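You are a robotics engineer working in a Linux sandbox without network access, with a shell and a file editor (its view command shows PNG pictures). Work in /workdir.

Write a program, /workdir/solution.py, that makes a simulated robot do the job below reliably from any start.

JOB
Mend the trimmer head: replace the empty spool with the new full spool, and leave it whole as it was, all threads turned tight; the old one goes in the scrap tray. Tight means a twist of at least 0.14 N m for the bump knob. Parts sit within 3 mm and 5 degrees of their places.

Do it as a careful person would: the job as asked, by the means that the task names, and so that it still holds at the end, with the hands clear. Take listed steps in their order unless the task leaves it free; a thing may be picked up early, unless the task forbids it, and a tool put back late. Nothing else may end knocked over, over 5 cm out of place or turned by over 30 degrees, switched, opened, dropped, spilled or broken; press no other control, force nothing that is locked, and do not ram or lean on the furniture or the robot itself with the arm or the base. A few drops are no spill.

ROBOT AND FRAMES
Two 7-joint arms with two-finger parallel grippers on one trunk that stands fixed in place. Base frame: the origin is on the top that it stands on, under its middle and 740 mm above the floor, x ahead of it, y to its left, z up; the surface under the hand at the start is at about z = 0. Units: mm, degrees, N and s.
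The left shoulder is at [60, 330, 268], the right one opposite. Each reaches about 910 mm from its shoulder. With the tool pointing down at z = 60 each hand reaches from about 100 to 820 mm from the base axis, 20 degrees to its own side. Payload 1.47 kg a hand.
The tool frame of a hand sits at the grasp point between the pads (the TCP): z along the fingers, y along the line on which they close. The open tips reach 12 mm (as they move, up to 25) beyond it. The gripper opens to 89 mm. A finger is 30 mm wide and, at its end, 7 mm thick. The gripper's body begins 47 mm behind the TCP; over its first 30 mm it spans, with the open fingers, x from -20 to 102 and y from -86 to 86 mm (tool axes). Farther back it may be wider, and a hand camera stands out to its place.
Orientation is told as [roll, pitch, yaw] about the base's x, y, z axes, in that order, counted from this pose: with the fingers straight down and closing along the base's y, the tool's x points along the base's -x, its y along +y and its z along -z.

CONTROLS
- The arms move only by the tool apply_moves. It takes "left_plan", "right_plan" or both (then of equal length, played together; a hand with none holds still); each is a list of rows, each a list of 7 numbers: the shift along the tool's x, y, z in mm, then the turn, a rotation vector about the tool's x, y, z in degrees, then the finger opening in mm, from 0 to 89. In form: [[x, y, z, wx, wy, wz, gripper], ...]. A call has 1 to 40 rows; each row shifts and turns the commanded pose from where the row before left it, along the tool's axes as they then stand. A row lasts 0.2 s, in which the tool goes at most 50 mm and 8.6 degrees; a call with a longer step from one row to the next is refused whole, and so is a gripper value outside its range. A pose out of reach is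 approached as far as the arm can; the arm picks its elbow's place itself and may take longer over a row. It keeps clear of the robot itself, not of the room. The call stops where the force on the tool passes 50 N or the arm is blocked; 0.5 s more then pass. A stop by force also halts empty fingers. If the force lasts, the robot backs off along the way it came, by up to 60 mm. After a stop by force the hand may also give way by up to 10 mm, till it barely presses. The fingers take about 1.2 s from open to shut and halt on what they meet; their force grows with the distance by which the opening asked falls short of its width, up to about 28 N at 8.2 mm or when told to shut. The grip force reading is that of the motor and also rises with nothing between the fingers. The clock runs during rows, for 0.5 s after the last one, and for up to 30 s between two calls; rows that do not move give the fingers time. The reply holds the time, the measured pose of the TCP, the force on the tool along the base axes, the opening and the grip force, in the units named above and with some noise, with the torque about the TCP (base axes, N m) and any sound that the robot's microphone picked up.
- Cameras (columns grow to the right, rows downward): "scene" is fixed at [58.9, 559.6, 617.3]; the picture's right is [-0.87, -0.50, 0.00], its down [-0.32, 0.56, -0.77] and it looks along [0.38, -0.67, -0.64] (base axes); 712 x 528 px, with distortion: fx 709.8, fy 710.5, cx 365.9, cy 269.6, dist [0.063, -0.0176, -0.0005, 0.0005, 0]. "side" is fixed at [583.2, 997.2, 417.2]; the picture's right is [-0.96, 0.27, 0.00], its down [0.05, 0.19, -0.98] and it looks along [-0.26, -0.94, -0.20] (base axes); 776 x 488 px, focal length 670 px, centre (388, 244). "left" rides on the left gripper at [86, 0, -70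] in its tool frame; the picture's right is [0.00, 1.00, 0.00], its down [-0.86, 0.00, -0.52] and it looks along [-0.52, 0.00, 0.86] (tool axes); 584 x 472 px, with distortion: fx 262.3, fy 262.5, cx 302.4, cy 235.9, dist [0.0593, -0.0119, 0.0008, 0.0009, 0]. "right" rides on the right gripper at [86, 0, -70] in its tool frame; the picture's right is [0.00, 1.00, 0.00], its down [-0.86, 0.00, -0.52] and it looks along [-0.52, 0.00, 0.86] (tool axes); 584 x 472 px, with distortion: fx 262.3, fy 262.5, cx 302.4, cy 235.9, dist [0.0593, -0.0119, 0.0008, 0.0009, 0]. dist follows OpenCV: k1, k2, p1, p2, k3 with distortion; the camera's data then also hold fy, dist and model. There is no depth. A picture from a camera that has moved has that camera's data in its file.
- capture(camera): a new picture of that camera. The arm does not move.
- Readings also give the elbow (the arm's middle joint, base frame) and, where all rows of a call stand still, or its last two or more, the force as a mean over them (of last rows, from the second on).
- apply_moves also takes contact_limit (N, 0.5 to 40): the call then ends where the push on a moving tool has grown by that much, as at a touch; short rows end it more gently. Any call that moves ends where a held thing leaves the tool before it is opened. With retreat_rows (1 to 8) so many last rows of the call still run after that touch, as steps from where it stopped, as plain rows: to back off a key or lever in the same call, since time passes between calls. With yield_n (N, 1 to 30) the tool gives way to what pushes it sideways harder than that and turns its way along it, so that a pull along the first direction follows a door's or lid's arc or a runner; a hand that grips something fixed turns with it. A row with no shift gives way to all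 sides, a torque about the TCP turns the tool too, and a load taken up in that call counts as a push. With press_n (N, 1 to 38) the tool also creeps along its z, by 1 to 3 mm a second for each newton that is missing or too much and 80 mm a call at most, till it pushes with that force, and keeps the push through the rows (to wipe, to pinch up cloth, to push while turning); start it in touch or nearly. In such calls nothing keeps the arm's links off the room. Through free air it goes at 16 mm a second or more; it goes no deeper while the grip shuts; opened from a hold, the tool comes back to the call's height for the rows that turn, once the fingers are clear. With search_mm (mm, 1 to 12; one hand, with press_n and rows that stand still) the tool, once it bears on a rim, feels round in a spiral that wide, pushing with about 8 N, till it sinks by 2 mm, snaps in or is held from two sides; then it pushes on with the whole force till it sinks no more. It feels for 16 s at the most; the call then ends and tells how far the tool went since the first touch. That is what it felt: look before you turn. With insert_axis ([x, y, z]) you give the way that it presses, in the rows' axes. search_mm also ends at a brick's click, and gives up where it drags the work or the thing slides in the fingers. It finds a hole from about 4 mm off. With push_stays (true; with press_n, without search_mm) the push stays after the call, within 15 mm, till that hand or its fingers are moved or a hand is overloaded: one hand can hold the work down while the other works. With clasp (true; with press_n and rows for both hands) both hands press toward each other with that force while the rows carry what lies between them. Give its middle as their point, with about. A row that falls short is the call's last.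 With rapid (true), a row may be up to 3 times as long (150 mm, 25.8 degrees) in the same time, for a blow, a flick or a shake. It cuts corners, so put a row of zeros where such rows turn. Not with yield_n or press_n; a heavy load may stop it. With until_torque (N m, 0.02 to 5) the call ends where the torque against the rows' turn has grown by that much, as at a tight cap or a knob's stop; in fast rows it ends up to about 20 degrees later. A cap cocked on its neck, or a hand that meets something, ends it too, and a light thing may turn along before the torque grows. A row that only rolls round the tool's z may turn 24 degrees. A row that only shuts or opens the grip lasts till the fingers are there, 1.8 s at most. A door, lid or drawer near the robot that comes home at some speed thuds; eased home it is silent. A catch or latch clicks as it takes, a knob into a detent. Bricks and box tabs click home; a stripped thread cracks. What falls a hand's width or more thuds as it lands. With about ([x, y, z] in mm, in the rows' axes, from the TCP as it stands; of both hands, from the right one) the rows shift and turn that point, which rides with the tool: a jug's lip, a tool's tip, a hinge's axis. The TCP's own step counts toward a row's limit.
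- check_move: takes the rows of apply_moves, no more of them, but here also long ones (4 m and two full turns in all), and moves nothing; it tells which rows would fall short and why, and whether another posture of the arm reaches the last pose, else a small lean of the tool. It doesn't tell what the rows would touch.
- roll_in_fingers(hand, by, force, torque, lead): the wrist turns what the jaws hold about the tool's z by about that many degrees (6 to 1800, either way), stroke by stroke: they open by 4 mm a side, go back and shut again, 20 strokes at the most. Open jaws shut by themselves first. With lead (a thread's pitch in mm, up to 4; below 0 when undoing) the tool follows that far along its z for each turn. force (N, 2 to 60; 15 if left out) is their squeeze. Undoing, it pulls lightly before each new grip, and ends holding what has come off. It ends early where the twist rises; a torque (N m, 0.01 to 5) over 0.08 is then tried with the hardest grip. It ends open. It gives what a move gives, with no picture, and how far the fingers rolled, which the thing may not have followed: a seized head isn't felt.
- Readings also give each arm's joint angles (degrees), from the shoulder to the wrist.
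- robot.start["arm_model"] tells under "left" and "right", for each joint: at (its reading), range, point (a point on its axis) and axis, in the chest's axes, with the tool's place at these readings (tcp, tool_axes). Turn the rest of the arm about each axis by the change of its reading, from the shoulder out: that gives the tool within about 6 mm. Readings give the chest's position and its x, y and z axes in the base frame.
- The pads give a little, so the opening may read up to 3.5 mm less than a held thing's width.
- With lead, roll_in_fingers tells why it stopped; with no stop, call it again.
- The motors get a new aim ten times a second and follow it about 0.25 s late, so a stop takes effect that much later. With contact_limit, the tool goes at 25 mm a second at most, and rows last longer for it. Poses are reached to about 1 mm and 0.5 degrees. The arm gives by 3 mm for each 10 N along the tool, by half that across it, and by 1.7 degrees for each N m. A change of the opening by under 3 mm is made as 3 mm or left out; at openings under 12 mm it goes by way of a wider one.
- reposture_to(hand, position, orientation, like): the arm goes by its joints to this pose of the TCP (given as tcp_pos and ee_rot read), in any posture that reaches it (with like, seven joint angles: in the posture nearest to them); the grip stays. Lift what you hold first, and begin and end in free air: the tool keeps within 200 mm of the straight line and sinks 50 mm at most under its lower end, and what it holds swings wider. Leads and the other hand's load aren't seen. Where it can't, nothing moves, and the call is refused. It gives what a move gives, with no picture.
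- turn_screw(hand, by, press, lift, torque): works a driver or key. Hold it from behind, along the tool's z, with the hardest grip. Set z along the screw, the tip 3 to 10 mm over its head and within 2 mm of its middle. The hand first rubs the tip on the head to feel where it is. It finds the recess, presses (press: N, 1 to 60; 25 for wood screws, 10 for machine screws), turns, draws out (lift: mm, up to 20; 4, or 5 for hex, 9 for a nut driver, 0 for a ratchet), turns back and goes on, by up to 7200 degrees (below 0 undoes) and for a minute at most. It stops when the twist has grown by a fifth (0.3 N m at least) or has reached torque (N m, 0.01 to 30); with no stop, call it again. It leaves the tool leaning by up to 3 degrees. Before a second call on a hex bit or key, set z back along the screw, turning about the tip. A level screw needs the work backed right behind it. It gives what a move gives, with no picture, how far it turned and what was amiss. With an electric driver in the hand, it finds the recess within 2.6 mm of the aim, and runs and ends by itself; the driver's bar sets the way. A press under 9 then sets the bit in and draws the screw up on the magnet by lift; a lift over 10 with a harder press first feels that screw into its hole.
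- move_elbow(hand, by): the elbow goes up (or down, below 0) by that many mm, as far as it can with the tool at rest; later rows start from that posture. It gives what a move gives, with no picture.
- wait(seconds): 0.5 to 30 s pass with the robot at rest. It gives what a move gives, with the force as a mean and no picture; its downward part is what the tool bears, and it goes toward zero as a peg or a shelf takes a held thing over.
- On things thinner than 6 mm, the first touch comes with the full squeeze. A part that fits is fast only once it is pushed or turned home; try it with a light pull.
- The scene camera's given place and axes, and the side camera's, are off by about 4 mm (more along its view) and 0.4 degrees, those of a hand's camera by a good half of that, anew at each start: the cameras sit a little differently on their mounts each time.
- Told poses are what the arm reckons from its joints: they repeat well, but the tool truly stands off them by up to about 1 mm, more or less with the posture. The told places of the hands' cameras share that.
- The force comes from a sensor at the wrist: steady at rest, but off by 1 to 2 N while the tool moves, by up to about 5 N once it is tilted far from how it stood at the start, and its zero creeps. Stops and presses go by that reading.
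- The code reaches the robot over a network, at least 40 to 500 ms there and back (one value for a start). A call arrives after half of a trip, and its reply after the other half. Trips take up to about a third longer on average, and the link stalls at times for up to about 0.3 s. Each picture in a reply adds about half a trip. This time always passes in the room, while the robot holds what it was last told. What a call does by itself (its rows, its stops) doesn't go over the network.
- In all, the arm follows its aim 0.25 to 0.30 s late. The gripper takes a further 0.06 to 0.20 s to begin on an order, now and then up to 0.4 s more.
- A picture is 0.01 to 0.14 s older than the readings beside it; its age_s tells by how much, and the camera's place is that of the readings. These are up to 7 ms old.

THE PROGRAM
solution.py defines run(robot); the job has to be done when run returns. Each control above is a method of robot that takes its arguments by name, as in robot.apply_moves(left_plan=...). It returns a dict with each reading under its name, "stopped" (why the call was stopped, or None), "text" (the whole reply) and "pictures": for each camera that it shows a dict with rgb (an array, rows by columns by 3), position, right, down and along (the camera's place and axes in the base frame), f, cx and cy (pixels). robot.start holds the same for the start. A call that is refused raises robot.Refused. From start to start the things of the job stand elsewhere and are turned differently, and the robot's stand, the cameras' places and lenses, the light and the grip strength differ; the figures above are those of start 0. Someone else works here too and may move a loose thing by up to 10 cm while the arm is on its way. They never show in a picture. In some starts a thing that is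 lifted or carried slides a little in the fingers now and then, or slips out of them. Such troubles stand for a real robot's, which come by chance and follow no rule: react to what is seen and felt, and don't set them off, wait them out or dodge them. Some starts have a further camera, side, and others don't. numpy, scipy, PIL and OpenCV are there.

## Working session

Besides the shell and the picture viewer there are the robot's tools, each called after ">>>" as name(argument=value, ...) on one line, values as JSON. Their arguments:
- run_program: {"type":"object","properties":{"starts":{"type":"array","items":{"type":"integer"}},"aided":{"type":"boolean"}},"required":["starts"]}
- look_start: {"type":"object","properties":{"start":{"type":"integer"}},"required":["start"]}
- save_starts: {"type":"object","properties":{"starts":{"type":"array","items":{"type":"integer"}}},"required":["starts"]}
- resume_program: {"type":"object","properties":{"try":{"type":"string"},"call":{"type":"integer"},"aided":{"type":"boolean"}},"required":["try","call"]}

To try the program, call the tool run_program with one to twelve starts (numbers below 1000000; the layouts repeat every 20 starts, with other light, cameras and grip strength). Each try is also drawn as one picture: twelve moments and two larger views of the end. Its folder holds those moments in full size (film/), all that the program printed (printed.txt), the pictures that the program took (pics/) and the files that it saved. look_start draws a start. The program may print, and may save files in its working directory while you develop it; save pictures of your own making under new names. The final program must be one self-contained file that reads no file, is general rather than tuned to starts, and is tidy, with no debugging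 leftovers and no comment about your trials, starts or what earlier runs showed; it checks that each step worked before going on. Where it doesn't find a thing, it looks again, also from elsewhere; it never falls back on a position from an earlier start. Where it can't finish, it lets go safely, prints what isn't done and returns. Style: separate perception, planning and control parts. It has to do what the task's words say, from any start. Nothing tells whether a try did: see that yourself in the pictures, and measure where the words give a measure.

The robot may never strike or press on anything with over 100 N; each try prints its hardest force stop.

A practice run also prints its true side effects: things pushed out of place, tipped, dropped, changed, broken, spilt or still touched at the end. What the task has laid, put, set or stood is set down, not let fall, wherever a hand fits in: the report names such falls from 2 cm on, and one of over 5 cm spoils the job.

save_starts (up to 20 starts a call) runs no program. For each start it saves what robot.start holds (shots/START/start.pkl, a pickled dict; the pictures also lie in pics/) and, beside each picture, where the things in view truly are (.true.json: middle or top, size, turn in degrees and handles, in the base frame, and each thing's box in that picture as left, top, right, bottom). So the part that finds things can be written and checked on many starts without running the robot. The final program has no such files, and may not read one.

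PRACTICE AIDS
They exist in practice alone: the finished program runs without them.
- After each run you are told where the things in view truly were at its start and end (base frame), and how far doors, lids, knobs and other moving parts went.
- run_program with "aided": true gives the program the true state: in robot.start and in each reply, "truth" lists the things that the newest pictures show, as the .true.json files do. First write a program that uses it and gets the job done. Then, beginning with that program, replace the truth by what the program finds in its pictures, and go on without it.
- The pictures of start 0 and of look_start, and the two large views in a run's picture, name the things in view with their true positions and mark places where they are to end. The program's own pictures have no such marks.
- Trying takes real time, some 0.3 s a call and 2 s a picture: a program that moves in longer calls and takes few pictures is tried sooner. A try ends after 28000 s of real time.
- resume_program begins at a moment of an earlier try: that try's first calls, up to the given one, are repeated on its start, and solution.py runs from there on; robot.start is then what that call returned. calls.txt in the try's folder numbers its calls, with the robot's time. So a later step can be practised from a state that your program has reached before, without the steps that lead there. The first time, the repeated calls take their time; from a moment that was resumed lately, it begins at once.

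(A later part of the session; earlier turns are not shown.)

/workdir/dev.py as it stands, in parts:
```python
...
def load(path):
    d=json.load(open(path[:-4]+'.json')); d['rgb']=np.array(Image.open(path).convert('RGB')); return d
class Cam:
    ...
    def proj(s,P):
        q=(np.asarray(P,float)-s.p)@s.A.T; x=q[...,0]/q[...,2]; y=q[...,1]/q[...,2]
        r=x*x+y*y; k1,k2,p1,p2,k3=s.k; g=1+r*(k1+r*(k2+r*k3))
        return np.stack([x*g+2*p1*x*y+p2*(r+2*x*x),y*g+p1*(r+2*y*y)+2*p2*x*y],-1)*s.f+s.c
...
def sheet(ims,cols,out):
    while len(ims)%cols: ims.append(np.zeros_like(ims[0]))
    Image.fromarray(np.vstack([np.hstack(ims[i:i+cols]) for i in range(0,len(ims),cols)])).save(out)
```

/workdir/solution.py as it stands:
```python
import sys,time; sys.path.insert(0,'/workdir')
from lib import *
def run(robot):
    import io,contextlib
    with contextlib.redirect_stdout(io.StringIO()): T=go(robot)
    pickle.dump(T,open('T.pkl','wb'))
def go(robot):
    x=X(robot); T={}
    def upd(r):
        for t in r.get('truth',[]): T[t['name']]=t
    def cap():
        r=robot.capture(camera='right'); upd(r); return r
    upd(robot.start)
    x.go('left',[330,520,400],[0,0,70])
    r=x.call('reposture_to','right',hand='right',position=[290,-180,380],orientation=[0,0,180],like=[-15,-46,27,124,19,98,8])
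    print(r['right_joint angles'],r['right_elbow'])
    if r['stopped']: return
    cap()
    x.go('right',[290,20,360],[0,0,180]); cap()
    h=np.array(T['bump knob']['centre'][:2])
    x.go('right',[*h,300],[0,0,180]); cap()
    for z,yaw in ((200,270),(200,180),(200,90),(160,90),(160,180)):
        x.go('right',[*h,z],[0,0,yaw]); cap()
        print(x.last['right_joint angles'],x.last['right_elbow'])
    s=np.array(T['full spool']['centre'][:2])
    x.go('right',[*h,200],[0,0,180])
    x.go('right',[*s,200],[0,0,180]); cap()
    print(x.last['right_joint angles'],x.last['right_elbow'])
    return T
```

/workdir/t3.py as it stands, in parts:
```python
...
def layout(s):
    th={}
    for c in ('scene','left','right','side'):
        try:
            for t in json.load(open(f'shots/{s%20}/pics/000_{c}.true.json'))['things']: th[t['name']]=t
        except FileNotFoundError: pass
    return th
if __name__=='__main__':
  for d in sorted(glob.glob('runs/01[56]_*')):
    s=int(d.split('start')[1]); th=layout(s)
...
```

View /workdir/v/a.png

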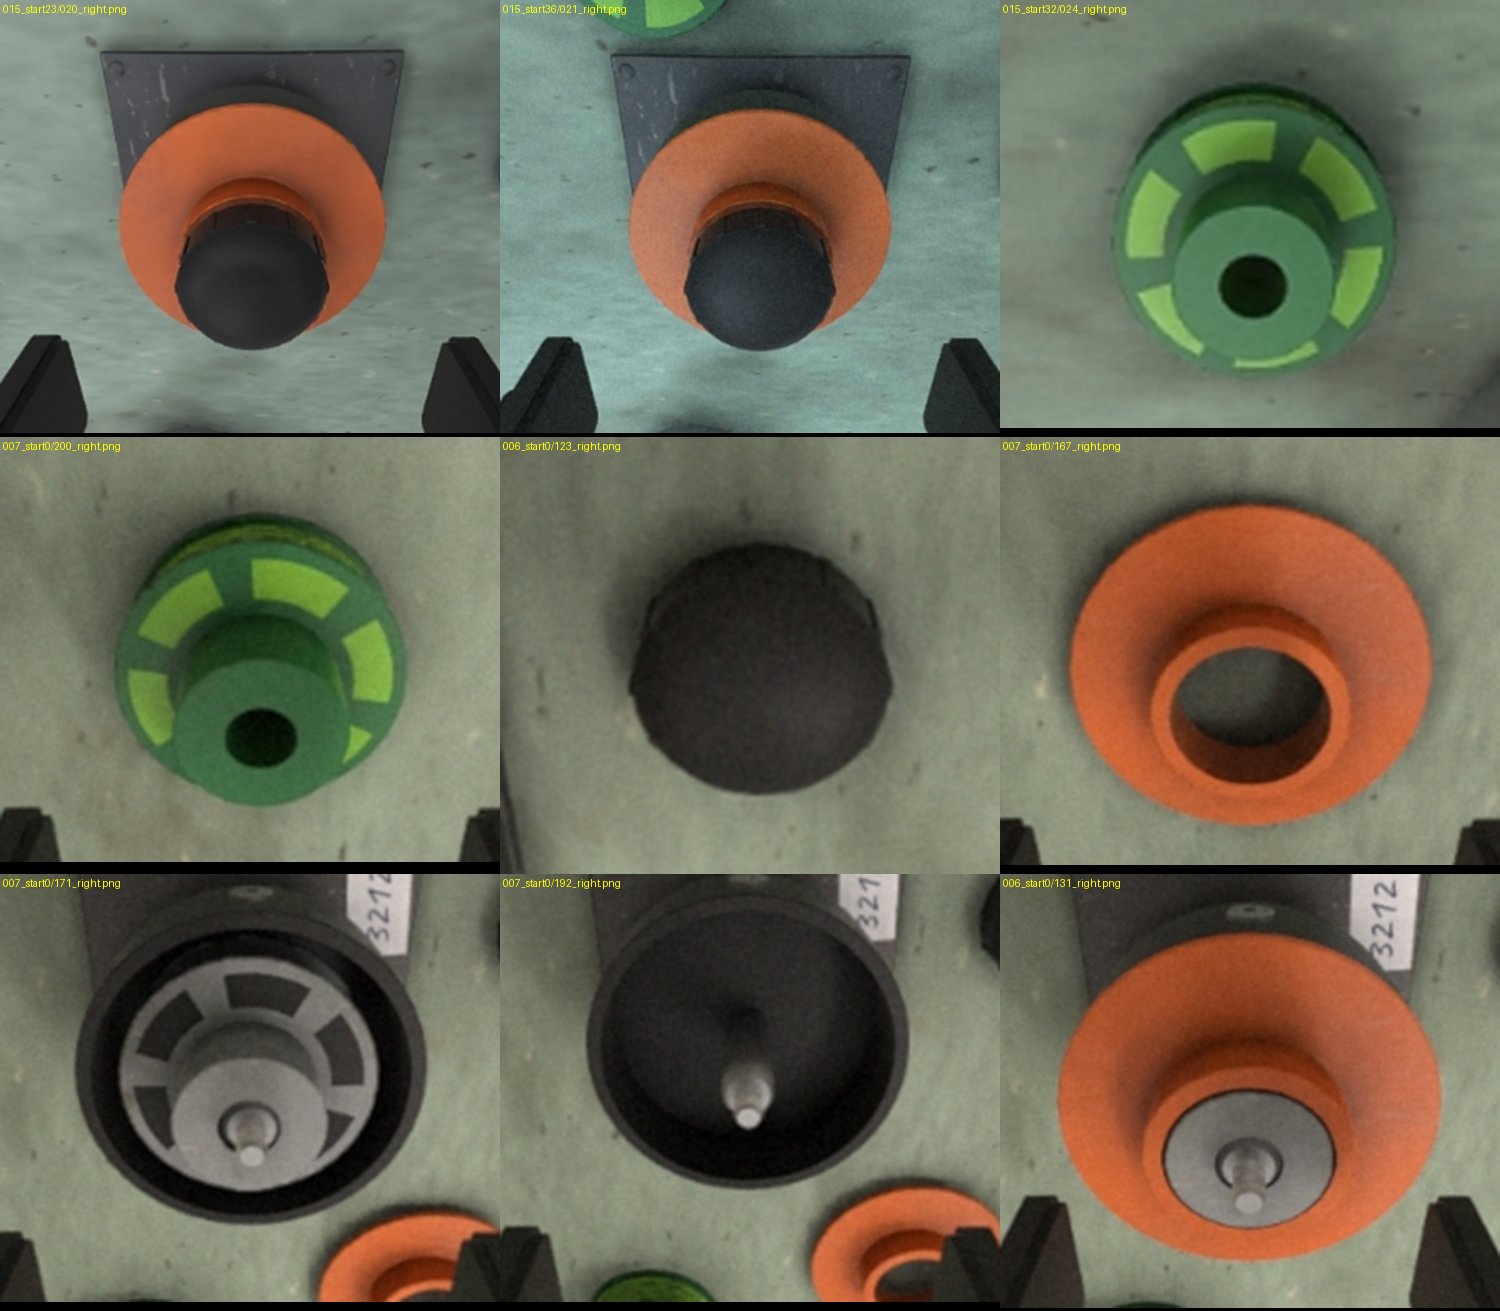

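```bash
cd /workdir && for r in 008 009 010 011; do echo "=== $r"; sed -n '3,$p' runs/${r}_start0/solution.py; done; cut -c1-190 runs/009_start0/printed.txt | head -50
```

```text
=== 008
from lib import X
def run(robot):
    x=X(robot)
    H=np.array([308,-100,0.]); Y=[0,0,90]; C=np.array([220,52,0.]); K=np.array([191,-130,0.])
    x.go('right',H+[0,0,170],Y)
    r=x.go('right',H+[0,0,90],Y,step=4,contact_limit=6); print(r['stopped'])
    x.tr('right',['full spool'])
    x.grip('right',75)
    x.go('right',H+[0,0,170],Y); x.tr('right',['full spool'])
    x.go('right',C+[0,0,170],Y)
    x.go('right',C+[0,0,33],Y,step=30)
    x.grip('right',0)
    x.go('right',C+[0,0,170],Y); x.tr('right',['spool cover'])
    x.go('right',H+[0,0,170],Y)
    x.go('right',H+[0,0,135],Y); x.tr('right',['spool cover'])
    x.go('right',H+[0,0,95],Y,step=3,contact_limit=4); x.tr('right',['spool cover'])
    for i in range(7):
        r=x.call('apply_moves','right',right_plan=[[0,0,1.5,0,0,0,0]]*1+[[0,0,0,0,0,0,0]]*2)
        if r['right_force'][2]>20: break
    x.tr('right',['spool cover'])
    x.grip('right',75)
    x.go('right',H+[0,0,170],Y); x.tr('right',['spool cover','full spool'])
    x.go('right',K+[0,0,170],Y)
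    x.go('right',K+[0,0,27],Y,step=30)
    x.grip('right',0)
    x.go('right',K+[0,0,170],Y); x.tr('right',['bump knob'])
    x.go('right',H+[0,0,170],Y)
    x.go('right',H+[0,0,170],[0,0,200])
    x.go('right',H+[0,0,145],[0,0,300]); x.tr('right',['bump knob'])
=== 009
from lib import X
def run(robot):
    x=X(robot)
    H=np.array([308,-100,0.])
    x.go('right',H+[0,0,120],[0,0,300],step=2,contact_limit=3); x.tr('right',['bump knob'])
    for s in range(10):
        r=x.turn('right',270,dz=1.25*270/360,step=15,press_n=4,until_torque=0.08); x.tr('right',['bump knob'])
        if r['stopped']: print(r['stopped']); break
        x.grip('right',64)
        p=x.pos('right')
        x.turn('right',-270,step=23)
        x.grip('right',0)
    for i in range(5):
        r=x.turn('right',4,step=2); x.tr('right',['bump knob'])
        if abs(r['right_ft_torque'][2])>0.24: break
=== 010
from lib import X
def run(robot):
    x=X(robot)
    H=np.array([308,-100,0.]); Y=[0,0,90]
    for d in [(1.5,0),(0,2),(-2.5,0),(2.5,2.5),(0,-5)]:
        print('=== offset',d)
        P=H+[*d,0]
        x.go('right',P+[0,0,172],Y)
        r=x.go('right',P+[0,0,95],Y,step=4,contact_limit=4)
        x.tr('right',['full spool'])
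        if x.pos('right')[2]>106:
            r=x.call('apply_moves','right',right_plan=[[0,0,0,0,0,0,0]]*3,press_n=8,search_mm=6)
            print(r['stopped']); x.tr('right',['full spool'])
        p=x.pos('right'); p[2]=180
        x.go('right',p,step=15)
=== 011
from lib import X
def run(robot):
    x=X(robot)
    H=np.array([308,-100,0.]); Y=[0,0,300]
    for d in [(1.5,0),(0,2),(-2.5,0),(2.5,2.5),(0,-5)]:
        print('=== offset',d)
        P=H+[*d,0]
        x.go('right',P+[0,0,143],Y)
        r=x.go('right',P+[0,0,125],Y,step=2,contact_limit=3)
        x.tr('right',['bump knob'])
        if x.pos('right')[2]>133:
            r=x.call('apply_moves','right',right_plan=[[0,0,0,0,0,0,0]]*3,press_n=6,search_mm=6)
            print(r['stopped']); x.tr('right',['bump knob'])
        p=x.pos('right'); p[2]=146
        x.go('right',p,step=5)
go [ 308. -100.  120.] t=260.0 [307.5, -100.2, 132.0] [-0.2, 0.0, -60.0] F [-0.1, 0.0, 0.9] T [0.0, -0.02, -0.02] w 50.0 g 27.2 stopped in row 9 (right hand): the force on the tool changed b
      * bump knob [308.0, -100.0, 115.0] [50.0, 50.0, 23.0] yaw -90.0 tilt 0 [104.0, 127.0]
turn 270 t=266.4 [307.8, -100.1, 131.2] [-0.1, 0.1, 29.7] F [-3.1, 1.3, 3.3] T [0.02, 0.0, 0.01] w 50.0 g 27.3 
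      * bump knob [308.0, -100.0, 114.0] [50.0, 50.0, 23.0] yaw 0.0 tilt 0 [103.0, 126.0]
grip 64 t=268.6 [307.8, -100.2, 131.2] [-0.1, 0.1, 29.6] F [0.0, -0.2, 0.2] T [0.04, -0.01, -0.01] w 64.0 g 0.0 
turn -270 t=271.6 [307.9, -100.5, 130.2] [-0.1, -0.2, -59.5] F [0.4, 0.1, 0.3] T [-0.01, 0.08, -0.01] w 64.0 g 0.1 
grip 0 t=273.6 [307.8, -100.5, 130.3] [-0.2, -0.2, -59.8] F [0.1, -0.2, 0.6] T [0.02, 0.04, -0.04] w 50.0 g 26.8 
turn 270 t=280.2 [307.9, -100.2, 129.2] [0.1, 0.2, 29.9] F [-2.9, 1.9, 3.3] T [0.02, -0.05, 0.01] w 50.0 g 27.1 
      * bump knob [308.0, -100.0, 113.0] [50.0, 50.0, 23.0] yaw 90.0 tilt 0 [102.0, 125.0]
grip 64 t=281.8 [307.8, -100.2, 129.1] [0.1, 0.2, 29.8] F [-0.1, -0.3, 0.1] T [0.05, -0.01, -0.01] w 64.0 g 0.0 
turn -270 t=284.9 [308.0, -100.7, 128.1] [-0.5, -0.2, -59.6] F [0.3, -0.2, 0.0] T [0.02, 0.04, -0.01] w 64.0 g 0.1 
grip 0 t=286.8 [308.2, -100.7, 128.2] [-0.5, -0.2, -59.7] F [0.2, -0.4, 0.4] T [0.06, 0.04, -0.01] w 50.0 g 26.4 
turn 270 t=292.4 [308.3, -99.8, 127.2] [0.1, 0.2, 29.9] F [-0.8, 2.3, 4.1] T [0.12, -0.06, 0.01] w 50.0 g 27.6 
      * bump knob [308.0, -100.0, 112.0] [50.0, 50.0, 23.0] yaw 179.0 tilt 0 [101.0, 124.0]
grip 64 t=294.2 [308.3, -99.9, 127.1] [0.0, 0.2, 29.7] F [0.1, -0.4, 0.4] T [0.06, 0.02, -0.01] w 64.0 g 0.1 
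turn -270 t=297.2 [307.4, -100.8, 125.1] [-0.1, 0.0, -59.7] F [-0.2, -0.2, 0.0] T [0.03, -0.02, -0.03] w 64.0 g 0.0 
grip 0 t=299.2 [307.7, -100.5, 125.3] [-0.1, 0.0, -59.9] F [-0.1, 0.3, 0.5] T [-0.03, -0.02, -0.03] w 50.0 g 27.5 
turn 270 t=305.8 [307.7, -99.9, 124.4] [0.0, 0.0, 30.0] F [-3.9, 0.5, 6.4] T [-0.04, 0.04, 0.02] w 50.0 g 27.3 
      * bump knob [308.0, -100.0, 111.0] [50.0, 50.0, 23.0] yaw -91.0 tilt 0 [100.0, 123.0]
grip 64 t=307.6 [307.7, -100.0, 124.4] [0.0, 0.0, 30.0] F [0.0, 0.1, 0.3] T [-0.04, 0.0, 0.0] w 64.0 g 0.1 
turn -270 t=310.6 [307.7, -100.8, 122.8] [-0.1, -0.2, -59.7] F [-0.1, -0.1, 0.3] T [0.0, -0.02, -0.02] w 64.0 g 0.0 
grip 0 t=312.6 [307.9, -100.8, 123.0] [-0.1, -0.1, -59.9] F [0.1, 0.0, 0.4] T [0.01, -0.01, -0.02] w 50.0 g 27.0 
turn 270 t=317.7 [308.0, -99.9, 122.3] [0.0, 0.0, 30.1] F [-0.9, 3.3, 1.6] T [-0.06, 0.03, 0.0] w 50.0 g 27.5 
      * bump knob [308.0, -100.0, 110.0] [50.0, 50.0, 23.0] yaw -1.0 tilt 0 [99.0, 122.0]
grip 64 t=319.1 [308.0, -101.2, 121.1] [0.0, 0.0, 30.0] F [-0.2, -0.1, 0.1] T [0.02, -0.03, -0.01] w 64.0 g 0.0 
turn -270 t=322.3 [308.0, -101.1, 120.5] [-0.2, 0.0, -59.8] F [0.1, 0.0, 0.1] T [0.01, 0.01, 0.0] w 64.0 g 0.1 
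grip 0 t=324.3 [308.0, -101.0, 120.6] [-0.3, -0.1, -59.7] F [0.0, -0.1, 0.7] T [0.01, 0.01, -0.01] w 50.0 g 26.8 
turn 270 t=330.5 [308.2, -99.7, 119.7] [0.1, -0.1, 30.1] F [-1.4, 1.8, 4.5] T [-0.07, 0.01, 0.01] w 50.0 g 27.1 
      * bump knob [308.0, -100.0, 109.0] [50.0, 50.0, 23.0] yaw 89.0 tilt 0 [98.0, 121.0]
grip 64 t=332.3 [308.2, -99.7, 119.7] [0.0, 0.0, 29.9] F [-0.1, 0.1, 0.0] T [-0.02, -0.01, -0.01] w 64.0 g 0.1 
turn -270 t=335.6 [307.8, -101.1, 117.8] [-0.4, -0.1, -59.8] F [-0.1, -0.2, 0.4] T [0.02, -0.01, -0.01] w 64.0 g 0.1 
grip 0 t=337.5 [307.8, -100.9, 118.1] [-0.4, -0.2, -59.8] F [-0.1, -0.1, 0.3] T [0.0, -0.01, -0.05] w 50.0 g 27.4 
turn 270 t=342.6 [308.1, -99.9, 117.1] [0.0, 0.0, 30.2] F [0.2, 3.3, 2.1] T [-0.1, -0.01, 0.01] w 50.0 g 27.1 
      * bump knob [308.0, -100.0, 109.0] [50.0, 50.0, 23.0] yaw 179.0 tilt 0 [97.0, 120.0]
grip 64 t=343.9 [307.8, -100.9, 116.1] [0.0, 0.0, 30.2] F [0.1, -0.1, 0.2] T [0.01, 0.01, -0.02] w 63.6 g 0.0 
turn -270 t=347.1 [307.9, -100.9, 115.7] [-0.1, 0.0, -59.7] F [0.2, -0.5, 0.3] T [0.07, 0.02, 0.0] w 63.6 g 0.1 
grip 0 t=349.0 [307.9, -100.9, 116.6] [-0.1, 0.0, -59.7] F [-1.1, -1.4, 3.2] T [0.04, 0.03, -0.02] w 50.0 g 26.8 
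turn 270 t=349.9 [307.8, -101.1, 116.6] [-0.1, -0.1, -60.9] F [-0.4, 0.1, 0.2] T [0.04, -0.02, -0.12] w 50.0 g 27.2 stopped in row 2 (right hand): the torque grew by the amount asked; the co
      * bump knob [308.0, -100.0, 109.0] [50.0, 50.0, 23.0] yaw 178.0 tilt 0 [97.0, 120.0]
stopped in row 2 (right hand): the torque grew by the amount asked; the commanded pose is now the measured one
turn 4 t=351.1 [307.8, -101.2, 116.6] [-0.1, -0.1, -64.4] F [0.5, -0.6, 0.5] T [0.02, 0.03, 0.04] w 50.0 g 26.6 
      * bump knob [308.0, -100.0, 109.0] [50.0, 50.0, 23.0] yaw 174.0 tilt 0 [97.0, 120.0]
turn 4 t=352.2 [307.7, -101.2, 116.6] [-0.1, -0.1, -68.3] F [-0.1, 0.0, 0.1] T [-0.02, 0.0, 0.11] w 50.0 g 26.6 
      * bump knob [308.0, -100.0, 109.0] [50.0, 50.0, 23.0] yaw 170.0 tilt 0 [97.0, 120.0]
turn 4 t=353.4 [307.7, -101.2, 116.5] [-0.1, -0.1, -72.3] F [-0.2, 0.3, 0.3] T [-0.03, 0.02, 0.11] w 50.0 g 26.6 
      * bump knob [308.0, -100.0, 109.0] [50.0, 50.0, 23.0] yaw 166.0 tilt 0 [97.0, 120.0]
turn 4 t=354.6 [307.6, -101.2, 116.5] [-0.1, -0.1, -76.3] F [0.1, -0.7, 0.3] T [0.07, -0.01, 0.12] w 50.0 g 26.9 
      * bump knob [308.0, -100.0, 109.0] [50.0, 50.0, 23.0] yaw 162.0 tilt 0 [97.0, 120.0]
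turn 4 t=355.8 [307.6, -101.2, 116.5] [-0.1, -0.1, -80.2] F [-0.1, -0.3, 0.5] T [0.02, -0.01, 0.16] w 50.0 g 26.5 
      * bump knob [308.0, -100.0, 109.0] [50.0, 50.0, 23.0] yaw 158.0 tilt 0 [97.0, 120.0]
```

```bash
cd /workdir && rm -f v/a.png; cat > t4.py <<'E'
from dev import *
ims=[]
for d in ['015_start22','015_start36','016_start25','016_start37','016_start29','015_start32']:
    cam=Cam(load(sorted(glob.glob(f'runs/{d}/pics/*right.png'))[2]))
    g=np.array([[x,y,0] for x in range(120,400,6) for y in range(-150,200,6)],float)
    u=np.round(cam.proj(g)).astype(int); ok=(u[:,0]>=0)&(u[:,0]<584)&(u[:,1]>=0)&(u[:,1]<472); u=u[ok]
    im=np.log(cv2.GaussianBlur(cam.rgb.astype(np.float32),(0,0),1.5)+6)
    F=np.stack([im[...,0]-im[...,1],im[...,2]-im[...,1],im[...,1]],-1); F-=np.median(F[u[:,1],u[:,0]],0)
    gr=-(F[...,0]+F[...,1])/2
    a=cv2.applyColorMap(np.clip(128+gr*1400,0,255).astype(np.uint8),cv2.COLORMAP_JET)[...,::-1]
    b=cv2.applyColorMap(np.clip(128+(F[...,0]-F[...,1])*700,0,255).astype(np.uint8),cv2.COLORMAP_JET)[...,::-1]
    c=cv2.applyColorMap(np.clip(128+F[...,2]*150,0,255).astype(np.uint8),cv2.COLORMAP_JET)[...,::-1]
    ims+=[cv2.resize(x[:340],(480,280)) for x in (a,b,c)]
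sheet(ims[:12],3,'v/a.png')
E
python3 t4.py
```

```text
(no output)
```

View /workdir/v/a.png

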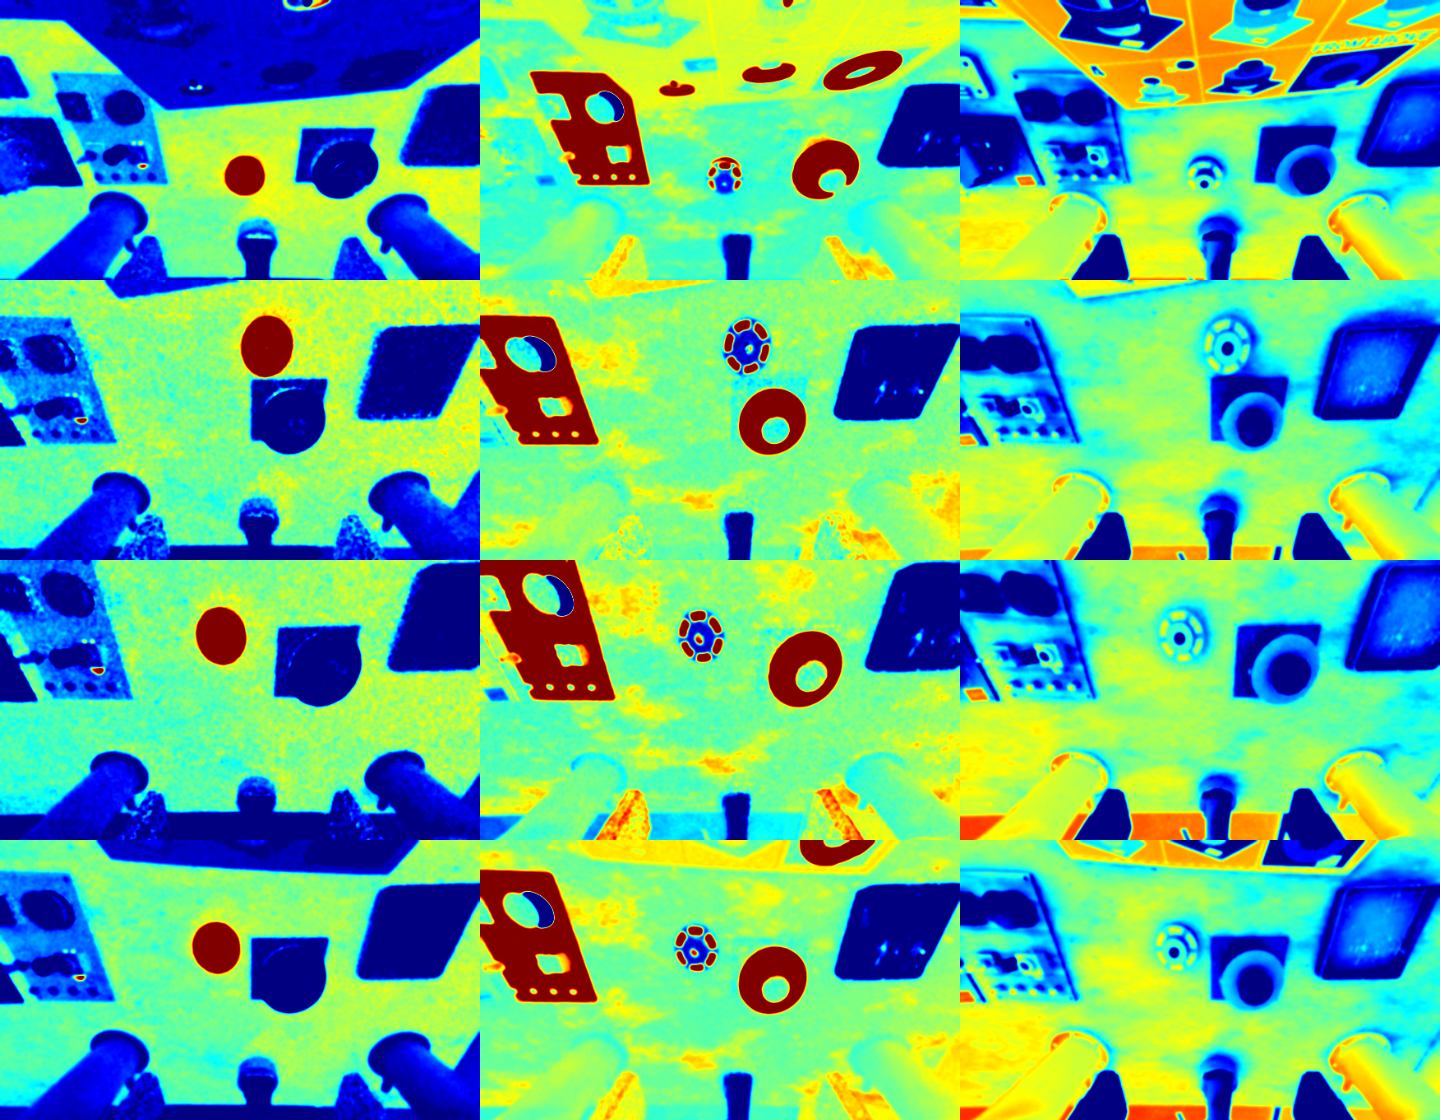

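```bash
mkdir -p /workdir/src && cd /workdir/src && cat > p0_head.py <<'E'
"""Change the spool of a trimmer head.

The right hand does the work and its camera does the looking: knob off, cover off, empty
spool into the scrap tray, full spool in, cover snapped on, knob screwed tight.
Units: mm, degrees, N and N m, in the robot's base frame unless said otherwise.
"""
from dataclasses import dataclass
from functools import cached_property

import cv2
import numpy as np
from scipy import ndimage
from scipy.optimize import least_squares
from scipy.spatial.transform import Rotation

# ======================================================================================
# The parts and the hand
# ======================================================================================

UP = np.array([0.0, 0.0, 1.0])


@dataclass(frozen=True)
class Part:
    """A round part. Heights count from its underside, as it sits in the head."""
    name: str
    colour: str
    profile: tuple      # outline as (radius, height) from the bottom up
    bore: float         # radius of the hole in its top face, 0 for none
    seat: float         # height of its underside in the assembled head
    grip: float         # height of the grasp point while the fingers hold it
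    width: float        # finger opening while they hold it

    @property
    def radius(self):
        return max(r for r, _ in self.profile)

    @property
    def height(self):
        return self.profile[-1][1]


SPOOL_PROFILE = ((39, 0), (39, 28), (21, 28), (21, 51))
KNOB = Part("bump knob", "black", ((24.3, 0), (24.3, 14), (21, 18.5), (14, 22), (6, 23)), 0, 96, 27, 49.7)
COVER = Part("spool cover", "orange", ((46, 0), (46, 6), (50.7, 6), (50.7, 9.4), (26.5, 9.4), (26.5, 26)),
             22, 68, 33.5, 52.5)
EMPTY_SPOOL = Part("empty spool", "grey", SPOOL_PROFILE, 8.5, 44, 55, 41.6)
FULL_SPOOL = Part("full spool", "green", SPOOL_PROFILE, 8.5, 44, 55, 41.6)

STUD_TOP = 109.0
THREAD_START = 104.0        # underside of the knob where its thread first bears on the stud
THREAD_PITCH = 1.25
HEAD_RADIUS = 52.0
PLATE_HALF, PLATE_TOP = 66.0, 10.0
TRAY_HALF, TRAY_FLOOR, TRAY_RIM = 70.0, 4.0, 32.0


def fingertip_reach(opening):
    """How far the fingertips stand beyond the grasp point."""
    return float(np.interp(opening, (0, 42, 50, 56, 70, 89), (24.2, 23.6, 22.5, 21.7, 18.2, 12)))


def turn(vector):
    """The rotation matrix of a rotation vector in degrees."""
    return cv2.Rodrigues(np.radians(np.asarray(vector, float)))[0]


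def tool_axes(roll, pitch, yaw):
    """The tool's axes, as columns, for an orientation as the robot tells it."""
    return Rotation.from_euler("xyz", (roll, pitch, yaw), degrees=True).as_matrix() @ np.diag([-1.0, 1.0, -1.0])


@dataclass(frozen=True)
class Pose:
    """A frame. That of a part has its origin in the middle of the underside and z along its axis."""
    origin: np.ndarray
    axes: np.ndarray

    @staticmethod
    def upright(xy, z):
        return Pose(np.array([xy[0], xy[1], z], float), np.eye(3))

    @property
    def xy(self):
        return self.origin[:2]

    @property
    def tilt(self):
        return float(np.degrees(np.arccos(np.clip(self.axes[2, 2], -1, 1))))

    def apply(self, points):
        return np.asarray(points, float) @ self.axes.T + self.origin

    def then(self, inner):
        return Pose(self.apply(inner.origin), self.axes @ inner.axes)

    def inverse(self):
        return Pose(-self.axes.T @ self.origin, self.axes.T)


E
cat > p1_perception.py <<'E'
# ======================================================================================
# Perception
# ======================================================================================

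CELL = 4.0
GRID_X, GRID_Y = np.meshgrid(np.arange(-40, 640, CELL), np.arange(-660, 460, CELL), indexing="ij")
RING_ANGLES = np.linspace(0, 2 * np.pi, 72, endpoint=False)


def ring(radius, height):
    return np.stack([radius * np.cos(RING_ANGLES), radius * np.sin(RING_ANGLES),
                     np.full(len(RING_ANGLES), float(height))], -1)


def sample(image, pixels, outside=0.0):
    """The image's values at pixel positions, interpolated."""
    return ndimage.map_coordinates(image, [pixels[..., 1], pixels[..., 0]], output=np.float32,
                                   order=1, cval=outside)


def fill_hull(mask, pixels):
    hull = cv2.convexHull(np.round(np.clip(pixels, -4000, 4000) * 16).astype(np.int32))
    cv2.fillConvexPoly(mask, hull, 1, shift=4)


def log_colour(rgb, blur):
    return np.log(cv2.GaussianBlur(rgb.astype(np.float32), (0, 0), blur) + 6)


def greenness(logs):
    return logs[..., 1] - (logs[..., 0] + logs[..., 2]) / 2


def table_tint(rgb):
    """The table's colour, less its brightness, from a picture that is mostly table."""
    logs = log_colour(rgb, 1.5)[:rgb.shape[0] // 2].reshape(-1, 3)
    green = greenness(logs)
    level = np.percentile(green, 75)
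    for _ in range(3):
        table = abs(green - level) < 0.03
        level = np.median(green[table])
    return np.median(logs[table] - logs[table, 1:2], axis=0)


class View:
    """A picture of the hand camera, with its colours taken relative to the table's."""

    def __init__(self, picture, hand, opening, tint, mount):
        self.rgb, self.hand, self.opening, self.tint = picture["rgb"], hand, opening, tint
        u, _, vt = np.linalg.svd(np.array([picture["right"], picture["down"], picture["along"]], float).T)
        self.told = Pose(np.array(picture["position"], float), u @ vt)
        self.focal = np.array([picture["f"], picture.get("fy", picture["f"])], float)
        self.centre = np.array([picture["cx"], picture["cy"]], float)
        self.distortion = np.array(picture.get("dist", np.zeros(5)), float)
        self.set_mount(mount)

    def set_mount(self, mount):
        """Correct the told place of the camera by a shift and a turn in its own axes."""
        self.camera = self.told.then(Pose(np.asarray(mount[:3], float), turn(mount[3:])))

    def project(self, points):
        local = (np.asarray(points, float) - self.camera.origin) @ self.camera.axes
        x, y = np.moveaxis(np.clip(local[..., :2] / np.maximum(local[..., 2:], 1), -2, 2), -1, 0)
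        k1, k2, p1, p2, k3 = self.distortion
        r2 = x * x + y * y
        gain = 1 + r2 * (k1 + r2 * (k2 + r2 * k3))
        return np.stack([x * gain + 2 * p1 * x * y + p2 * (r2 + 2 * x * x),
                         y * gain + p1 * (r2 + 2 * y * y) + 2 * p2 * x * y], -1) * self.focal + self.centre

    def pixels_per_mm(self, point):
        return self.focal[0] / max((point - self.camera.origin) @ self.camera.axes[:, 2], 1)

    def from_above(self, image, height):
        """The image laid on the grid, as if all that it shows were at this height."""
        return sample(image, self.project(np.stack([GRID_X, GRID_Y, np.full_like(GRID_X, height)], -1)))

    @cached_property
    def unhidden(self):
        """1 where the hand's own fingers and body are not in the way."""
        hidden = np.zeros(self.rgb.shape[:2], np.uint8)
        inner, tip = self.opening / 2, fingertip_reach(self.opening)
        links = (((12, -1, 8, tip + 1), (17, -1, 13, tip - 35)),
                 ((17, -1, 20, tip - 22), (24, -1, 46, tip - 62)))
        for side in (-1, 1):
            for sections in links:
                corners = [(x, side * (inner + y), z) for depth, near, far, z in sections
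                           for x in (-depth, depth) for y in (near, far)]
                fill_hull(hidden, self.project(self.hand.apply(corners)))
        hidden[int(self.project(self.hand.apply((0, 0, -36)))[1]):] = 1
        return 1 - cv2.dilate(hidden, np.ones((5, 5), np.uint8))

    @cached_property
    def exposure(self):
        """The logarithm of the table's colour in this picture."""
        logs = log_colour(self.rgb, 1.5) - self.tint
        table = (abs(greenness(logs)) < 0.03) & (abs(logs[..., 0] - logs[..., 2]) < 0.12) & (self.unhidden > 0)
        return self.tint + (np.percentile(logs[table, 1], 60) if table.sum() > 2000 else np.log(140))

    @cached_property
    def masks(self):
        """For each colour, 1 at the pixels that have it."""
        logs = log_colour(self.rgb, 1.2) - self.exposure
        red, light, blue = logs[..., 0] - logs[..., 1], logs[..., 1], logs[..., 2] - logs[..., 1]
        green = greenness(logs)
        neutral = (green < -0.04) & (abs(red - blue) < 0.15)
        masks = {"table": (green > -0.04) & (green < 0.07) & (abs(red - blue) < 0.2) & (light > -1.0),
                 "orange": red > 0.42,
                 "green": (green > 0.09) & (red < 0.0),
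                 "blue": (blue - red > 0.13) & (green < -0.04) & (light < 0.0),
                 "black": neutral & (light < -0.55),
                 "grey": neutral & (light > -1.1) & (light < 0.3)}
        return {name: (mask * self.unhidden).astype(np.float32) for name, mask in masks.items()}

    @cached_property
    def contrasts(self):
        """For each colour, an image that steps down by about 1 at the edge of a part of that colour."""
        red, green, blue = np.moveaxis(np.exp(log_colour(self.rgb, 0.7) - self.exposure), -1, 0)
        return {"orange": (red - green) / 0.6,
                "green": np.minimum(green - (red + blue) / 2, 0.2) / 0.2,
                "black": -np.minimum(red, 1.1) / 0.5,
                "grey": np.minimum((red + blue) / 2 - green, 0.08) / 0.06,
                "light": green / 0.6}

    def silhouette(self, part, pose):
        mask = np.zeros(self.rgb.shape[:2], np.uint8)
        rings = [self.project(pose.apply(ring(r, z))) for r, z in part.profile]
        for lower, upper in zip(rings, rings[1:]):
            fill_hull(mask, np.vstack([lower, upper]))
        return mask


@dataclass
class Edges:
    """Points on a part's rims, and the edges that a view shows near them."""
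    view: View
    points: np.ndarray      # in the part's frame
    normals: np.ndarray     # in the picture
    pixels: np.ndarray
    expected: int           # how many points should have shown an edge

    def misfit(self, pose):
        return np.sum((self.view.project(pose.apply(self.points)) - self.pixels) * self.normals, axis=1)


def trace_edges(view, part, pose, reach):
    """Look across the part's outline and the rim of its bore for edges, up to reach pixels off."""
    silhouette = view.silhouette(part, pose)
    rims = [(r, z, view.contrasts[part.colour], False) for r, z in part.profile]
    top_shows = (view.camera.origin - pose.apply((0, 0, part.height))) @ pose.axes[:, 2] > 0
    if part.bore and top_shows:
        rims.append((part.bore, part.height, -view.contrasts["orange" if part is COVER else "light"], True))
    offsets = np.arange(-reach - 1, reach + 1.01, 0.5)
    found, expected = [], 0
    for radius, height, contrast, is_bore in rims:
        points = ring(radius, height)
        pixels = view.project(pose.apply(points))
        along = np.roll(pixels, -1, 0) - np.roll(pixels, 1, 0)
        normals = along[:, ::-1] * (1, -1) / np.maximum(np.linalg.norm(along, axis=1, keepdims=True), 1e-6)
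        normals *= np.sign(np.sum(normals * (pixels - pixels.mean(0))))
        lines = pixels[:, None] + offsets[:, None] * normals[:, None]
        shows = sample(view.unhidden, lines).min(1) > 0.9
        if not is_bore:
            shows &= sample(silhouette, pixels + 1.5 * normals) < 0.3
        values = sample(contrast, lines)
        steps = values[:, :-4] - values[:, 4:]
        best = np.clip(np.argmax(steps * (1 - 0.3 * (offsets[2:-2] / reach) ** 2), axis=1), 1, steps.shape[1] - 2)
        before, peak, after = (steps[np.arange(len(best)), best + i] for i in (-1, 0, 1))
        between = np.clip((before - after) / np.minimum(2 * (before - 2 * peak + after), -1e-6), -1, 1)
        edge = pixels + (offsets[2:-2][best] + 0.5 * between)[:, None] * normals
        keep = shows & (peak > 0.15)
        expected += int(shows.sum())
        found.append((points[keep], normals[keep], edge[keep]))
    return Edges(view, *(np.vstack(column) for column in zip(*found)), expected)


@dataclass
class Fit:
    pose: Pose
    outline: float      # share of the outline that lies on an edge
    fill: float         # share of the silhouette that has the part's colour
    seen: float         # share of the silhouette that the hand doesn't hide

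    @property
    def score(self):
        return self.outline * self.fill


def judge(views, part, pose):
    """How well the views bear out that the part has this pose."""
    outline, fill, seen = [], [], []
    for view in views:
        edges = trace_edges(view, part, pose, 3)
        outline.append(np.sum(abs(edges.misfit(pose)) < 1.2) / max(edges.expected, 30))
        inside = cv2.erode(view.silhouette(part, pose), np.ones((3, 3), np.uint8))
        seen.append(np.sum(inside * view.unhidden) / max(inside.sum(), 1))
        if part.bore:
            hole = np.zeros_like(inside)
            fill_hull(hole, view.project(pose.apply(ring(part.bore + 1, part.height))))
            inside[hole > 0] = 0
        fill.append(np.sum(inside * view.masks[part.colour]) / max(np.sum(inside * view.unhidden), 1))
    return Fit(pose, float(np.mean(outline)), float(np.mean(fill)), float(np.mean(seen)))


def nudged(pose, step, frame):
    """The pose shifted and turned by a six-vector, along and about the axes of frame."""
    return Pose(pose.origin + frame @ step[:3], turn(frame @ step[3:]) @ pose.axes)


def fit_pose(views, part, guess, spread, frame=np.eye(3)):
    """Fit the part's rims to the edges. spread: how far each of the six freedoms may be off."""
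    spread = np.asarray(spread, float)
    step = np.zeros(6)
    for reach_mm in (max(spread[:3]), max(spread[:3]) / 2, 2, 1):
        pose = nudged(guess, step * spread, frame)
        traces = [trace_edges(view, part, pose, np.clip(reach_mm * view.pixels_per_mm(pose.origin), 2.5, 25))
                  for view in views]

        def residuals(trial):
            moved = nudged(guess, trial * spread, frame)
            return np.concatenate([edges.misfit(moved) for edges in traces] + [trial])

        step = least_squares(residuals, step, loss="cauchy", f_scale=max(0.5, reach_mm / 3), max_nfev=15).x
    return judge(views, part, nudged(guess, step * spread, frame))


def likely_places(view, part, floor, count=4):
    """Where the view shows a patch of the part's colour and size, best first."""
    widest = max(z for r, z in part.profile if r == part.radius)
    colour, shown = (view.from_above(image, floor + widest) for image in (view.masks[part.colour], view.unhidden))
    span = np.arange(-int(part.radius / CELL) - 5, int(part.radius / CELL) + 6) * CELL
    distance = np.hypot(*np.meshgrid(span, span))
    disc, surround = distance < part.radius - 2, abs(distance - part.radius - 12) < 6

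    def share(image, region):
        return cv2.filter2D(image, -1, (region / region.sum()).astype(np.float32))

    match = share(colour, disc) / np.maximum(share(shown, disc), 0.7) - share(colour, surround)
    peaks = np.argwhere((match == ndimage.maximum_filter(match, int(part.radius / CELL))) & (match > 0.25))
    peaks = sorted(map(tuple, peaks), key=lambda peak: -match[peak])[:count]
    return [np.array([GRID_X[peak], GRID_Y[peak]]) for peak in peaks]


def find_upright(view, part, floor):
    """Fits of the part standing on a surface of this height, best first."""
    fits = [fit_pose([view], part, Pose.upright(xy, floor), (10, 10, 0, 0, 0, 0))
            for xy in likely_places(view, part, floor)]
    return sorted(fits, key=lambda fit: -fit.score)


def calibrate(views, guess):
    """The head's axis and the error of the camera's mount, from views of the cover from several sides."""
    spread = np.array([5, 5, 2, 2, 2, 0.25, 0.25, 0.25])
    step = np.zeros(8)

    def assume(trial):
        for view in views:
            view.set_mount((trial * spread)[2:])
        return Pose.upright(guess + (trial * spread)[:2], COVER.seat)

    for reach in (12, 5, 2.5):
        traces = [trace_edges(view, COVER_DISC, assume(step), reach) for view in views]

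        def residuals(trial):
            pose = assume(trial)
            return np.concatenate([edges.misfit(pose) for edges in traces] + [3 * trial])

        step = least_squares(residuals, step, loss="soft_l1", f_scale=reach / 5, max_nfev=20).x
    return judge(views, COVER_DISC, assume(step)), (step * spread)[2:]


@dataclass
class Tray:
    xy: np.ndarray
    yaw: float

    def local(self, x, y):
        """Points of the table along the tray's own sides, from its middle."""
        c, s = np.cos(np.radians(self.yaw)), np.sin(np.radians(self.yaw))
        dx, dy = x - self.xy[0], y - self.xy[1]
        return c * dx + s * dy, c * dy - s * dx

    def outside_by(self, x, y):
        return np.maximum(*np.abs(self.local(x, y))) - TRAY_HALF


def find_tray(view):
    """The blue square of the tray's size, or None."""
    blue = ndimage.binary_closing(view.from_above(view.masks["blue"], TRAY_RIM - 4) > 0.5, iterations=2)
    labels, count = ndimage.label(ndimage.binary_opening(ndimage.binary_fill_holes(blue), iterations=2))
    for label in range(1, count + 1):
        cells = np.stack([GRID_X[labels == label], GRID_Y[labels == label]], -1).astype(np.float32)
        middle, sides, yaw = cv2.minAreaRect(cells)
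        square = max(abs(np.array(sides) - 2 * TRAY_HALF)) < 20
        if square and len(cells) * CELL ** 2 > 0.7 * sides[0] * sides[1]:
            return Tray(np.array(middle), yaw)
    return None


E
cat >> p0_head.py <<'E'
COVER_DISC = Part("cover disc", "orange", COVER.profile[2:4], 0, 68, 0, 0)
E
cd /workdir && cat > build.py <<'E'
import glob,sys
src=''.join(open(f).read() for f in sorted(glob.glob('/workdir/src/p*.py')))
open('/workdir/main.py','w').write(src)
if len(sys.argv)>1:
    open('/workdir/solution.py','w').write(src+''.join(open('/workdir/src/'+a).read() for a in sys.argv[1:] if a!='final'))
E
python3 build.py && cat > off.py <<'E'
from main import *
import main, glob, json, time
from dev import load, sheet
from t3 import layout
np.set_printoptions(precision=2,suppress=True,linewidth=220)
def pics(d): return sorted(glob.glob(f'runs/{d}/pics/*right.png'))
_m={}
def mkview(path,opening,tint,mount=np.zeros(6),run=None):
    d=load(path)
    # hand pose from the camera's told pose, by the mount of the start
    import pickle,re
    s=int(re.search(r'start(\d+)',path).group(1))
    A=np.array([d['right'],d['down'],d['along']]).T; u,_,v=np.linalg.svd(A); cam=Pose(np.array(d['position']),u@v)
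    B=np.array([[0,1,0],[-.857,0,-.516],[-.516,0,.857]]).T; u,_,v=np.linalg.svd(B)
    hand=cam.then(Pose(np.array([86.,0,-70]),u@v).inverse())
    return View(d,hand,opening,tint,mount)
def draw(view,items,crop=None,W=None,mask=True):
    im=view.rgb.copy(); k=3
    im=cv2.resize((255*(im/255.)**.8).astype(np.uint8),None,fx=k,fy=k,interpolation=cv2.INTER_CUBIC)
    if mask:
        cs,_=cv2.findContours(view.unhidden,cv2.RETR_LIST,cv2.CHAIN_APPROX_NONE); cv2.drawContours(im,[c*k+1 for c in cs],-1,(255,0,255),1)
    pts=[]
    for part,pose in items:
        e=trace_edges(view,part,pose,3); P=view.project(pose.apply(e.points)); pts.append(view.project(pose.apply(np.vstack([ring(r,z) for r,z in part.profile]))))
        for p in P: cv2.circle(im,tuple(np.round(p*k+1).astype(int)),2,(0,255,255),-1)
        for p in e.pixels: cv2.circle(im,tuple(np.round(p*k+1).astype(int)),1,(255,0,0),-1)
    if crop and pts:
        a=np.vstack(pts)*k; m=(a.max(0)+a.min(0))/2; h=(a.max(0)-a.min(0)).max()/2+crop*k; s=W/(2*h)
        return cv2.warpAffine(im,np.array([[s,0,-s*(m[0]-h)],[0,s,-s*(m[1]-h)]]),(W,W),flags=cv2.INTER_AREA)
    return cv2.resize(im,(W,W*472//584),interpolation=cv2.INTER_AREA) if W else im
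E
cat > t5.py <<'E'
from off import *
for d in sorted(glob.glob('runs/01[56]_*')):
    d=d[5:]; s=int(d.split('start')[1]); th=layout(s); P=pics(d); t0=time.time()
    tint=table_tint(load(P[1])['rgb']); V=[mkview(p,88.8,tint) for p in P[1:]]
    h=np.array(th['bump knob']['centre'][:2]); sp=np.array(th['full spool']['centre'][:2])
    o=f'{s} '
    for v in V[:2]:
        F=find_upright(v,COVER_DISC,68); G=find_upright(v,FULL_SPOOL,0); T=find_tray(v)
        o+=f' | head {F[0].pose.xy-h} {[(round(f.outline,2),round(f.fill,2)) for f in F[:2]]} sp {G[0].pose.xy-sp if G else None} {[(round(f.outline,2),round(f.fill,2)) for f in G[:2]]} tray {T and (T.xy-h-[60,-200]).round()}'
    print(o.replace('np.float64',''))
    fit,m=calibrate([V[3],V[4],V[6],V[7]],F[0].pose.xy); print('     cal',fit.pose.xy-h,round(fit.outline,2),m,end=' ')
    V[8].set_mount(m); G=find_upright(V[8],FULL_SPOOL,0); print('spool',G[0].pose.xy-sp,round(G[0].outline,2),round(G[0].fill,2),round(time.time()-t0,1))
E
python3 t5.py
```

```text
22  | head [ 0.28 -1.58] [(0.58, 0.72), (0.19, 0.3)] sp [-0.55 -0.54] [(0.98, 1.0)] tray [-2.  0.] | head [-0.41 -1.83] [(0.51, 0.71), (0.2, 0.23)] sp [-1.38 -0.53] [(0.97, 1.0)] tray [-2.  8.]
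     cal [-0.11  0.32] 0.93 [-0.55 -1.25  5.07  0.04 -0.14 -0.02] spool [-0.93  0.83] 0.64 0.99 0.6
23  | head [4.53 0.8 ] [(0.55, 0.71)] sp [3.43 1.15] [(0.95, 1.0)] tray [4. 0.] | head [3.7  1.88] [(0.6, 0.72), (0.55, 0.72)] sp [2.54 1.9 ] [(1.0, 1.0)] tray [2. 2.]
     cal [0.53 0.9 ] 0.94 [-0.2   0.21  6.68 -0.05  0.    0.  ] spool [-0.38  1.38] 0.67 1.0 0.4
32  | head [ 3.26 -1.05] [(0.9, 0.71)] sp [ 4.91 -4.03] [(0.86, 0.99)] tray [2. 2.] | head [3.23 1.57] [(0.95, 0.72)] sp [ 4.94 -1.25] [(0.95, 0.99)] tray [2. 8.]
     cal [-0.32 -0.77] 0.94 [ 0.67  1.95  2.32 -0.05  0.01 -0.  ] spool [-0.62 -0.65] 0.66 0.98 0.4
36  | head [ 0.94 -2.71] [(0.85, 0.71)] sp [-0.62 -2.14] [(0.9, 1.0)] tray [ 0. -2.] | head [ 1.26 -1.67] [(0.69, 0.72)] sp [-0.62 -1.87] [(0.95, 1.0)] tray [0. 2.]
     cal [-0.28  0.43] 0.93 [-1.73 -0.17  3.72 -0.01 -0.02  0.  ] spool [-1.39  0.05] 0.64 0.99 0.4
25  | head [-1.67 -0.32] [(0.9, 0.73)] sp [-3.24 -2.41] [(0.72, 1.0)] tray [-4.  4.] | head [-0.28  3.65] [(0.94, 0.72)] sp [-2.2   0.36] [(0.95, 1.0)] tray [ 0. 14.]
     cal [-0.55  0.08] 0.93 [ 0.06  0.97 -1.58  0.01  0.01  0.01] spool [-0.69 -0.42] 0.62 1.0 0.4
27  | head [ 0.26 -2.72] [(0.75, 0.73)] sp [-1.98 -4.44] [(0.8, 1.0)] tray [0. 2.] | head [ 1.32 -0.26] [(0.73, 0.71)] sp [-1.23 -2.39] [(0.97, 1.0)] tray None
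     cal [ 0.17 -0.  ] 0.93 [-1.82 -0.28  0.85 -0.04 -0.04 -0.01] spool [-1.28  0.02] 0.61 0.99 0.4
29  | head [3.04 1.58] [(0.53, 0.71)] sp [1.95 3.84] [(0.86, 0.99)] tray [2. 2.] | head [2.63 4.07] [(0.47, 0.72)] sp [0.66 3.52] [(0.86, 0.99)] tray [2. 6.]
     cal [-0.42  0.7 ] 0.93 [0.76 0.54 6.74 0.01 0.19 0.02] spool [-0.7   0.86] 0.59 0.98 0.4
33  | head [3.37 0.56] [(0.53, 0.72)] sp [2.19 2.  ] [(0.96, 1.0)] tray [2. 2.] | head [3.8  0.44] [(0.49, 0.7)] sp [2.3 1.3] [(0.99, 1.0)] tray None
     cal [-0.59 -0.18] 0.94 [ 0.92  0.78  6.53 -0.07 -0.   -0.01] spool [-1.04 -0.19] 0.62 0.99 0.4
34  | head [3.99 1.28] [(0.56, 0.7), (0.51, 0.7)] sp [1.18 4.68] [(0.98, 1.0)] tray [4. 0.] | head [4.47 0.68] [(0.47, 0.71), (0.47, 0.71)] sp [1.78 3.02] [(1.0, 1.0)] tray [4. 2.]
     cal [0.48 0.22] 0.93 [ 0.41 -0.56  9.72  0.03  0.04  0.01] spool [0.51 0.2 ] 0.6 0.99 0.5
37  | head [ 5.03 -2.63] [(0.69, 0.72), (0.67, 0.72)] sp [ 3.59 -3.26] [(0.8, 1.0)] tray [ 4. -4.] | head [ 4.5  -0.48] [(0.58, 0.72), (0.57, 0.72)] sp [ 2.96 -2.09] [(0.97, 1.0)] tray [4. 2.]
     cal [ 0.38 -0.01] 0.94 [ 0.01  0.93  6.35 -0.02 -0.26 -0.03] spool [-0.15 -0.26] 0.59 0.99 0.5
```

```bash
cd /workdir && rm -f v/a.png; cat > t6.py <<'E'
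from off import *
ims=[]
for d in ['015_start36','016_start34']:
    s=int(d.split('start')[1]); th=layout(s); P=pics(d)
    tint=table_tint(load(P[1])['rgb']); V=[mkview(p,88.8,tint) for p in P[1:]]
    h=np.array(th['bump knob']['centre'][:2])
    fit,m=calibrate([V[3],V[4],V[6],V[7]],h)
    ims.append(draw(V[7],[(COVER_DISC,fit.pose),(KNOB,Pose.upright(fit.pose.xy,96))],8,520))
    V[8].set_mount(m); G=find_upright(V[8],FULL_SPOOL,0)
    ims.append(draw(V[8],[(FULL_SPOOL,G[0].pose)],8,520))
    ims.append(cv2.resize(draw(V[8],[],None,520),(520,520)))
tint=table_tint(load('runs/002_start0/pics/003_right.png')['rgb'])
for p,w in (('006_start0/pics/116',50),('006_start0/pics/156',52.5),('007_start0/pics/180',41.6)):
    ims.append(cv2.resize(draw(mkview(f'runs/{p}_right.png',w,tint),[],None,520),(520,520)))
sheet(ims,3,'v/a.png')
E
python3 t6.py
```

```text
(no output)
```

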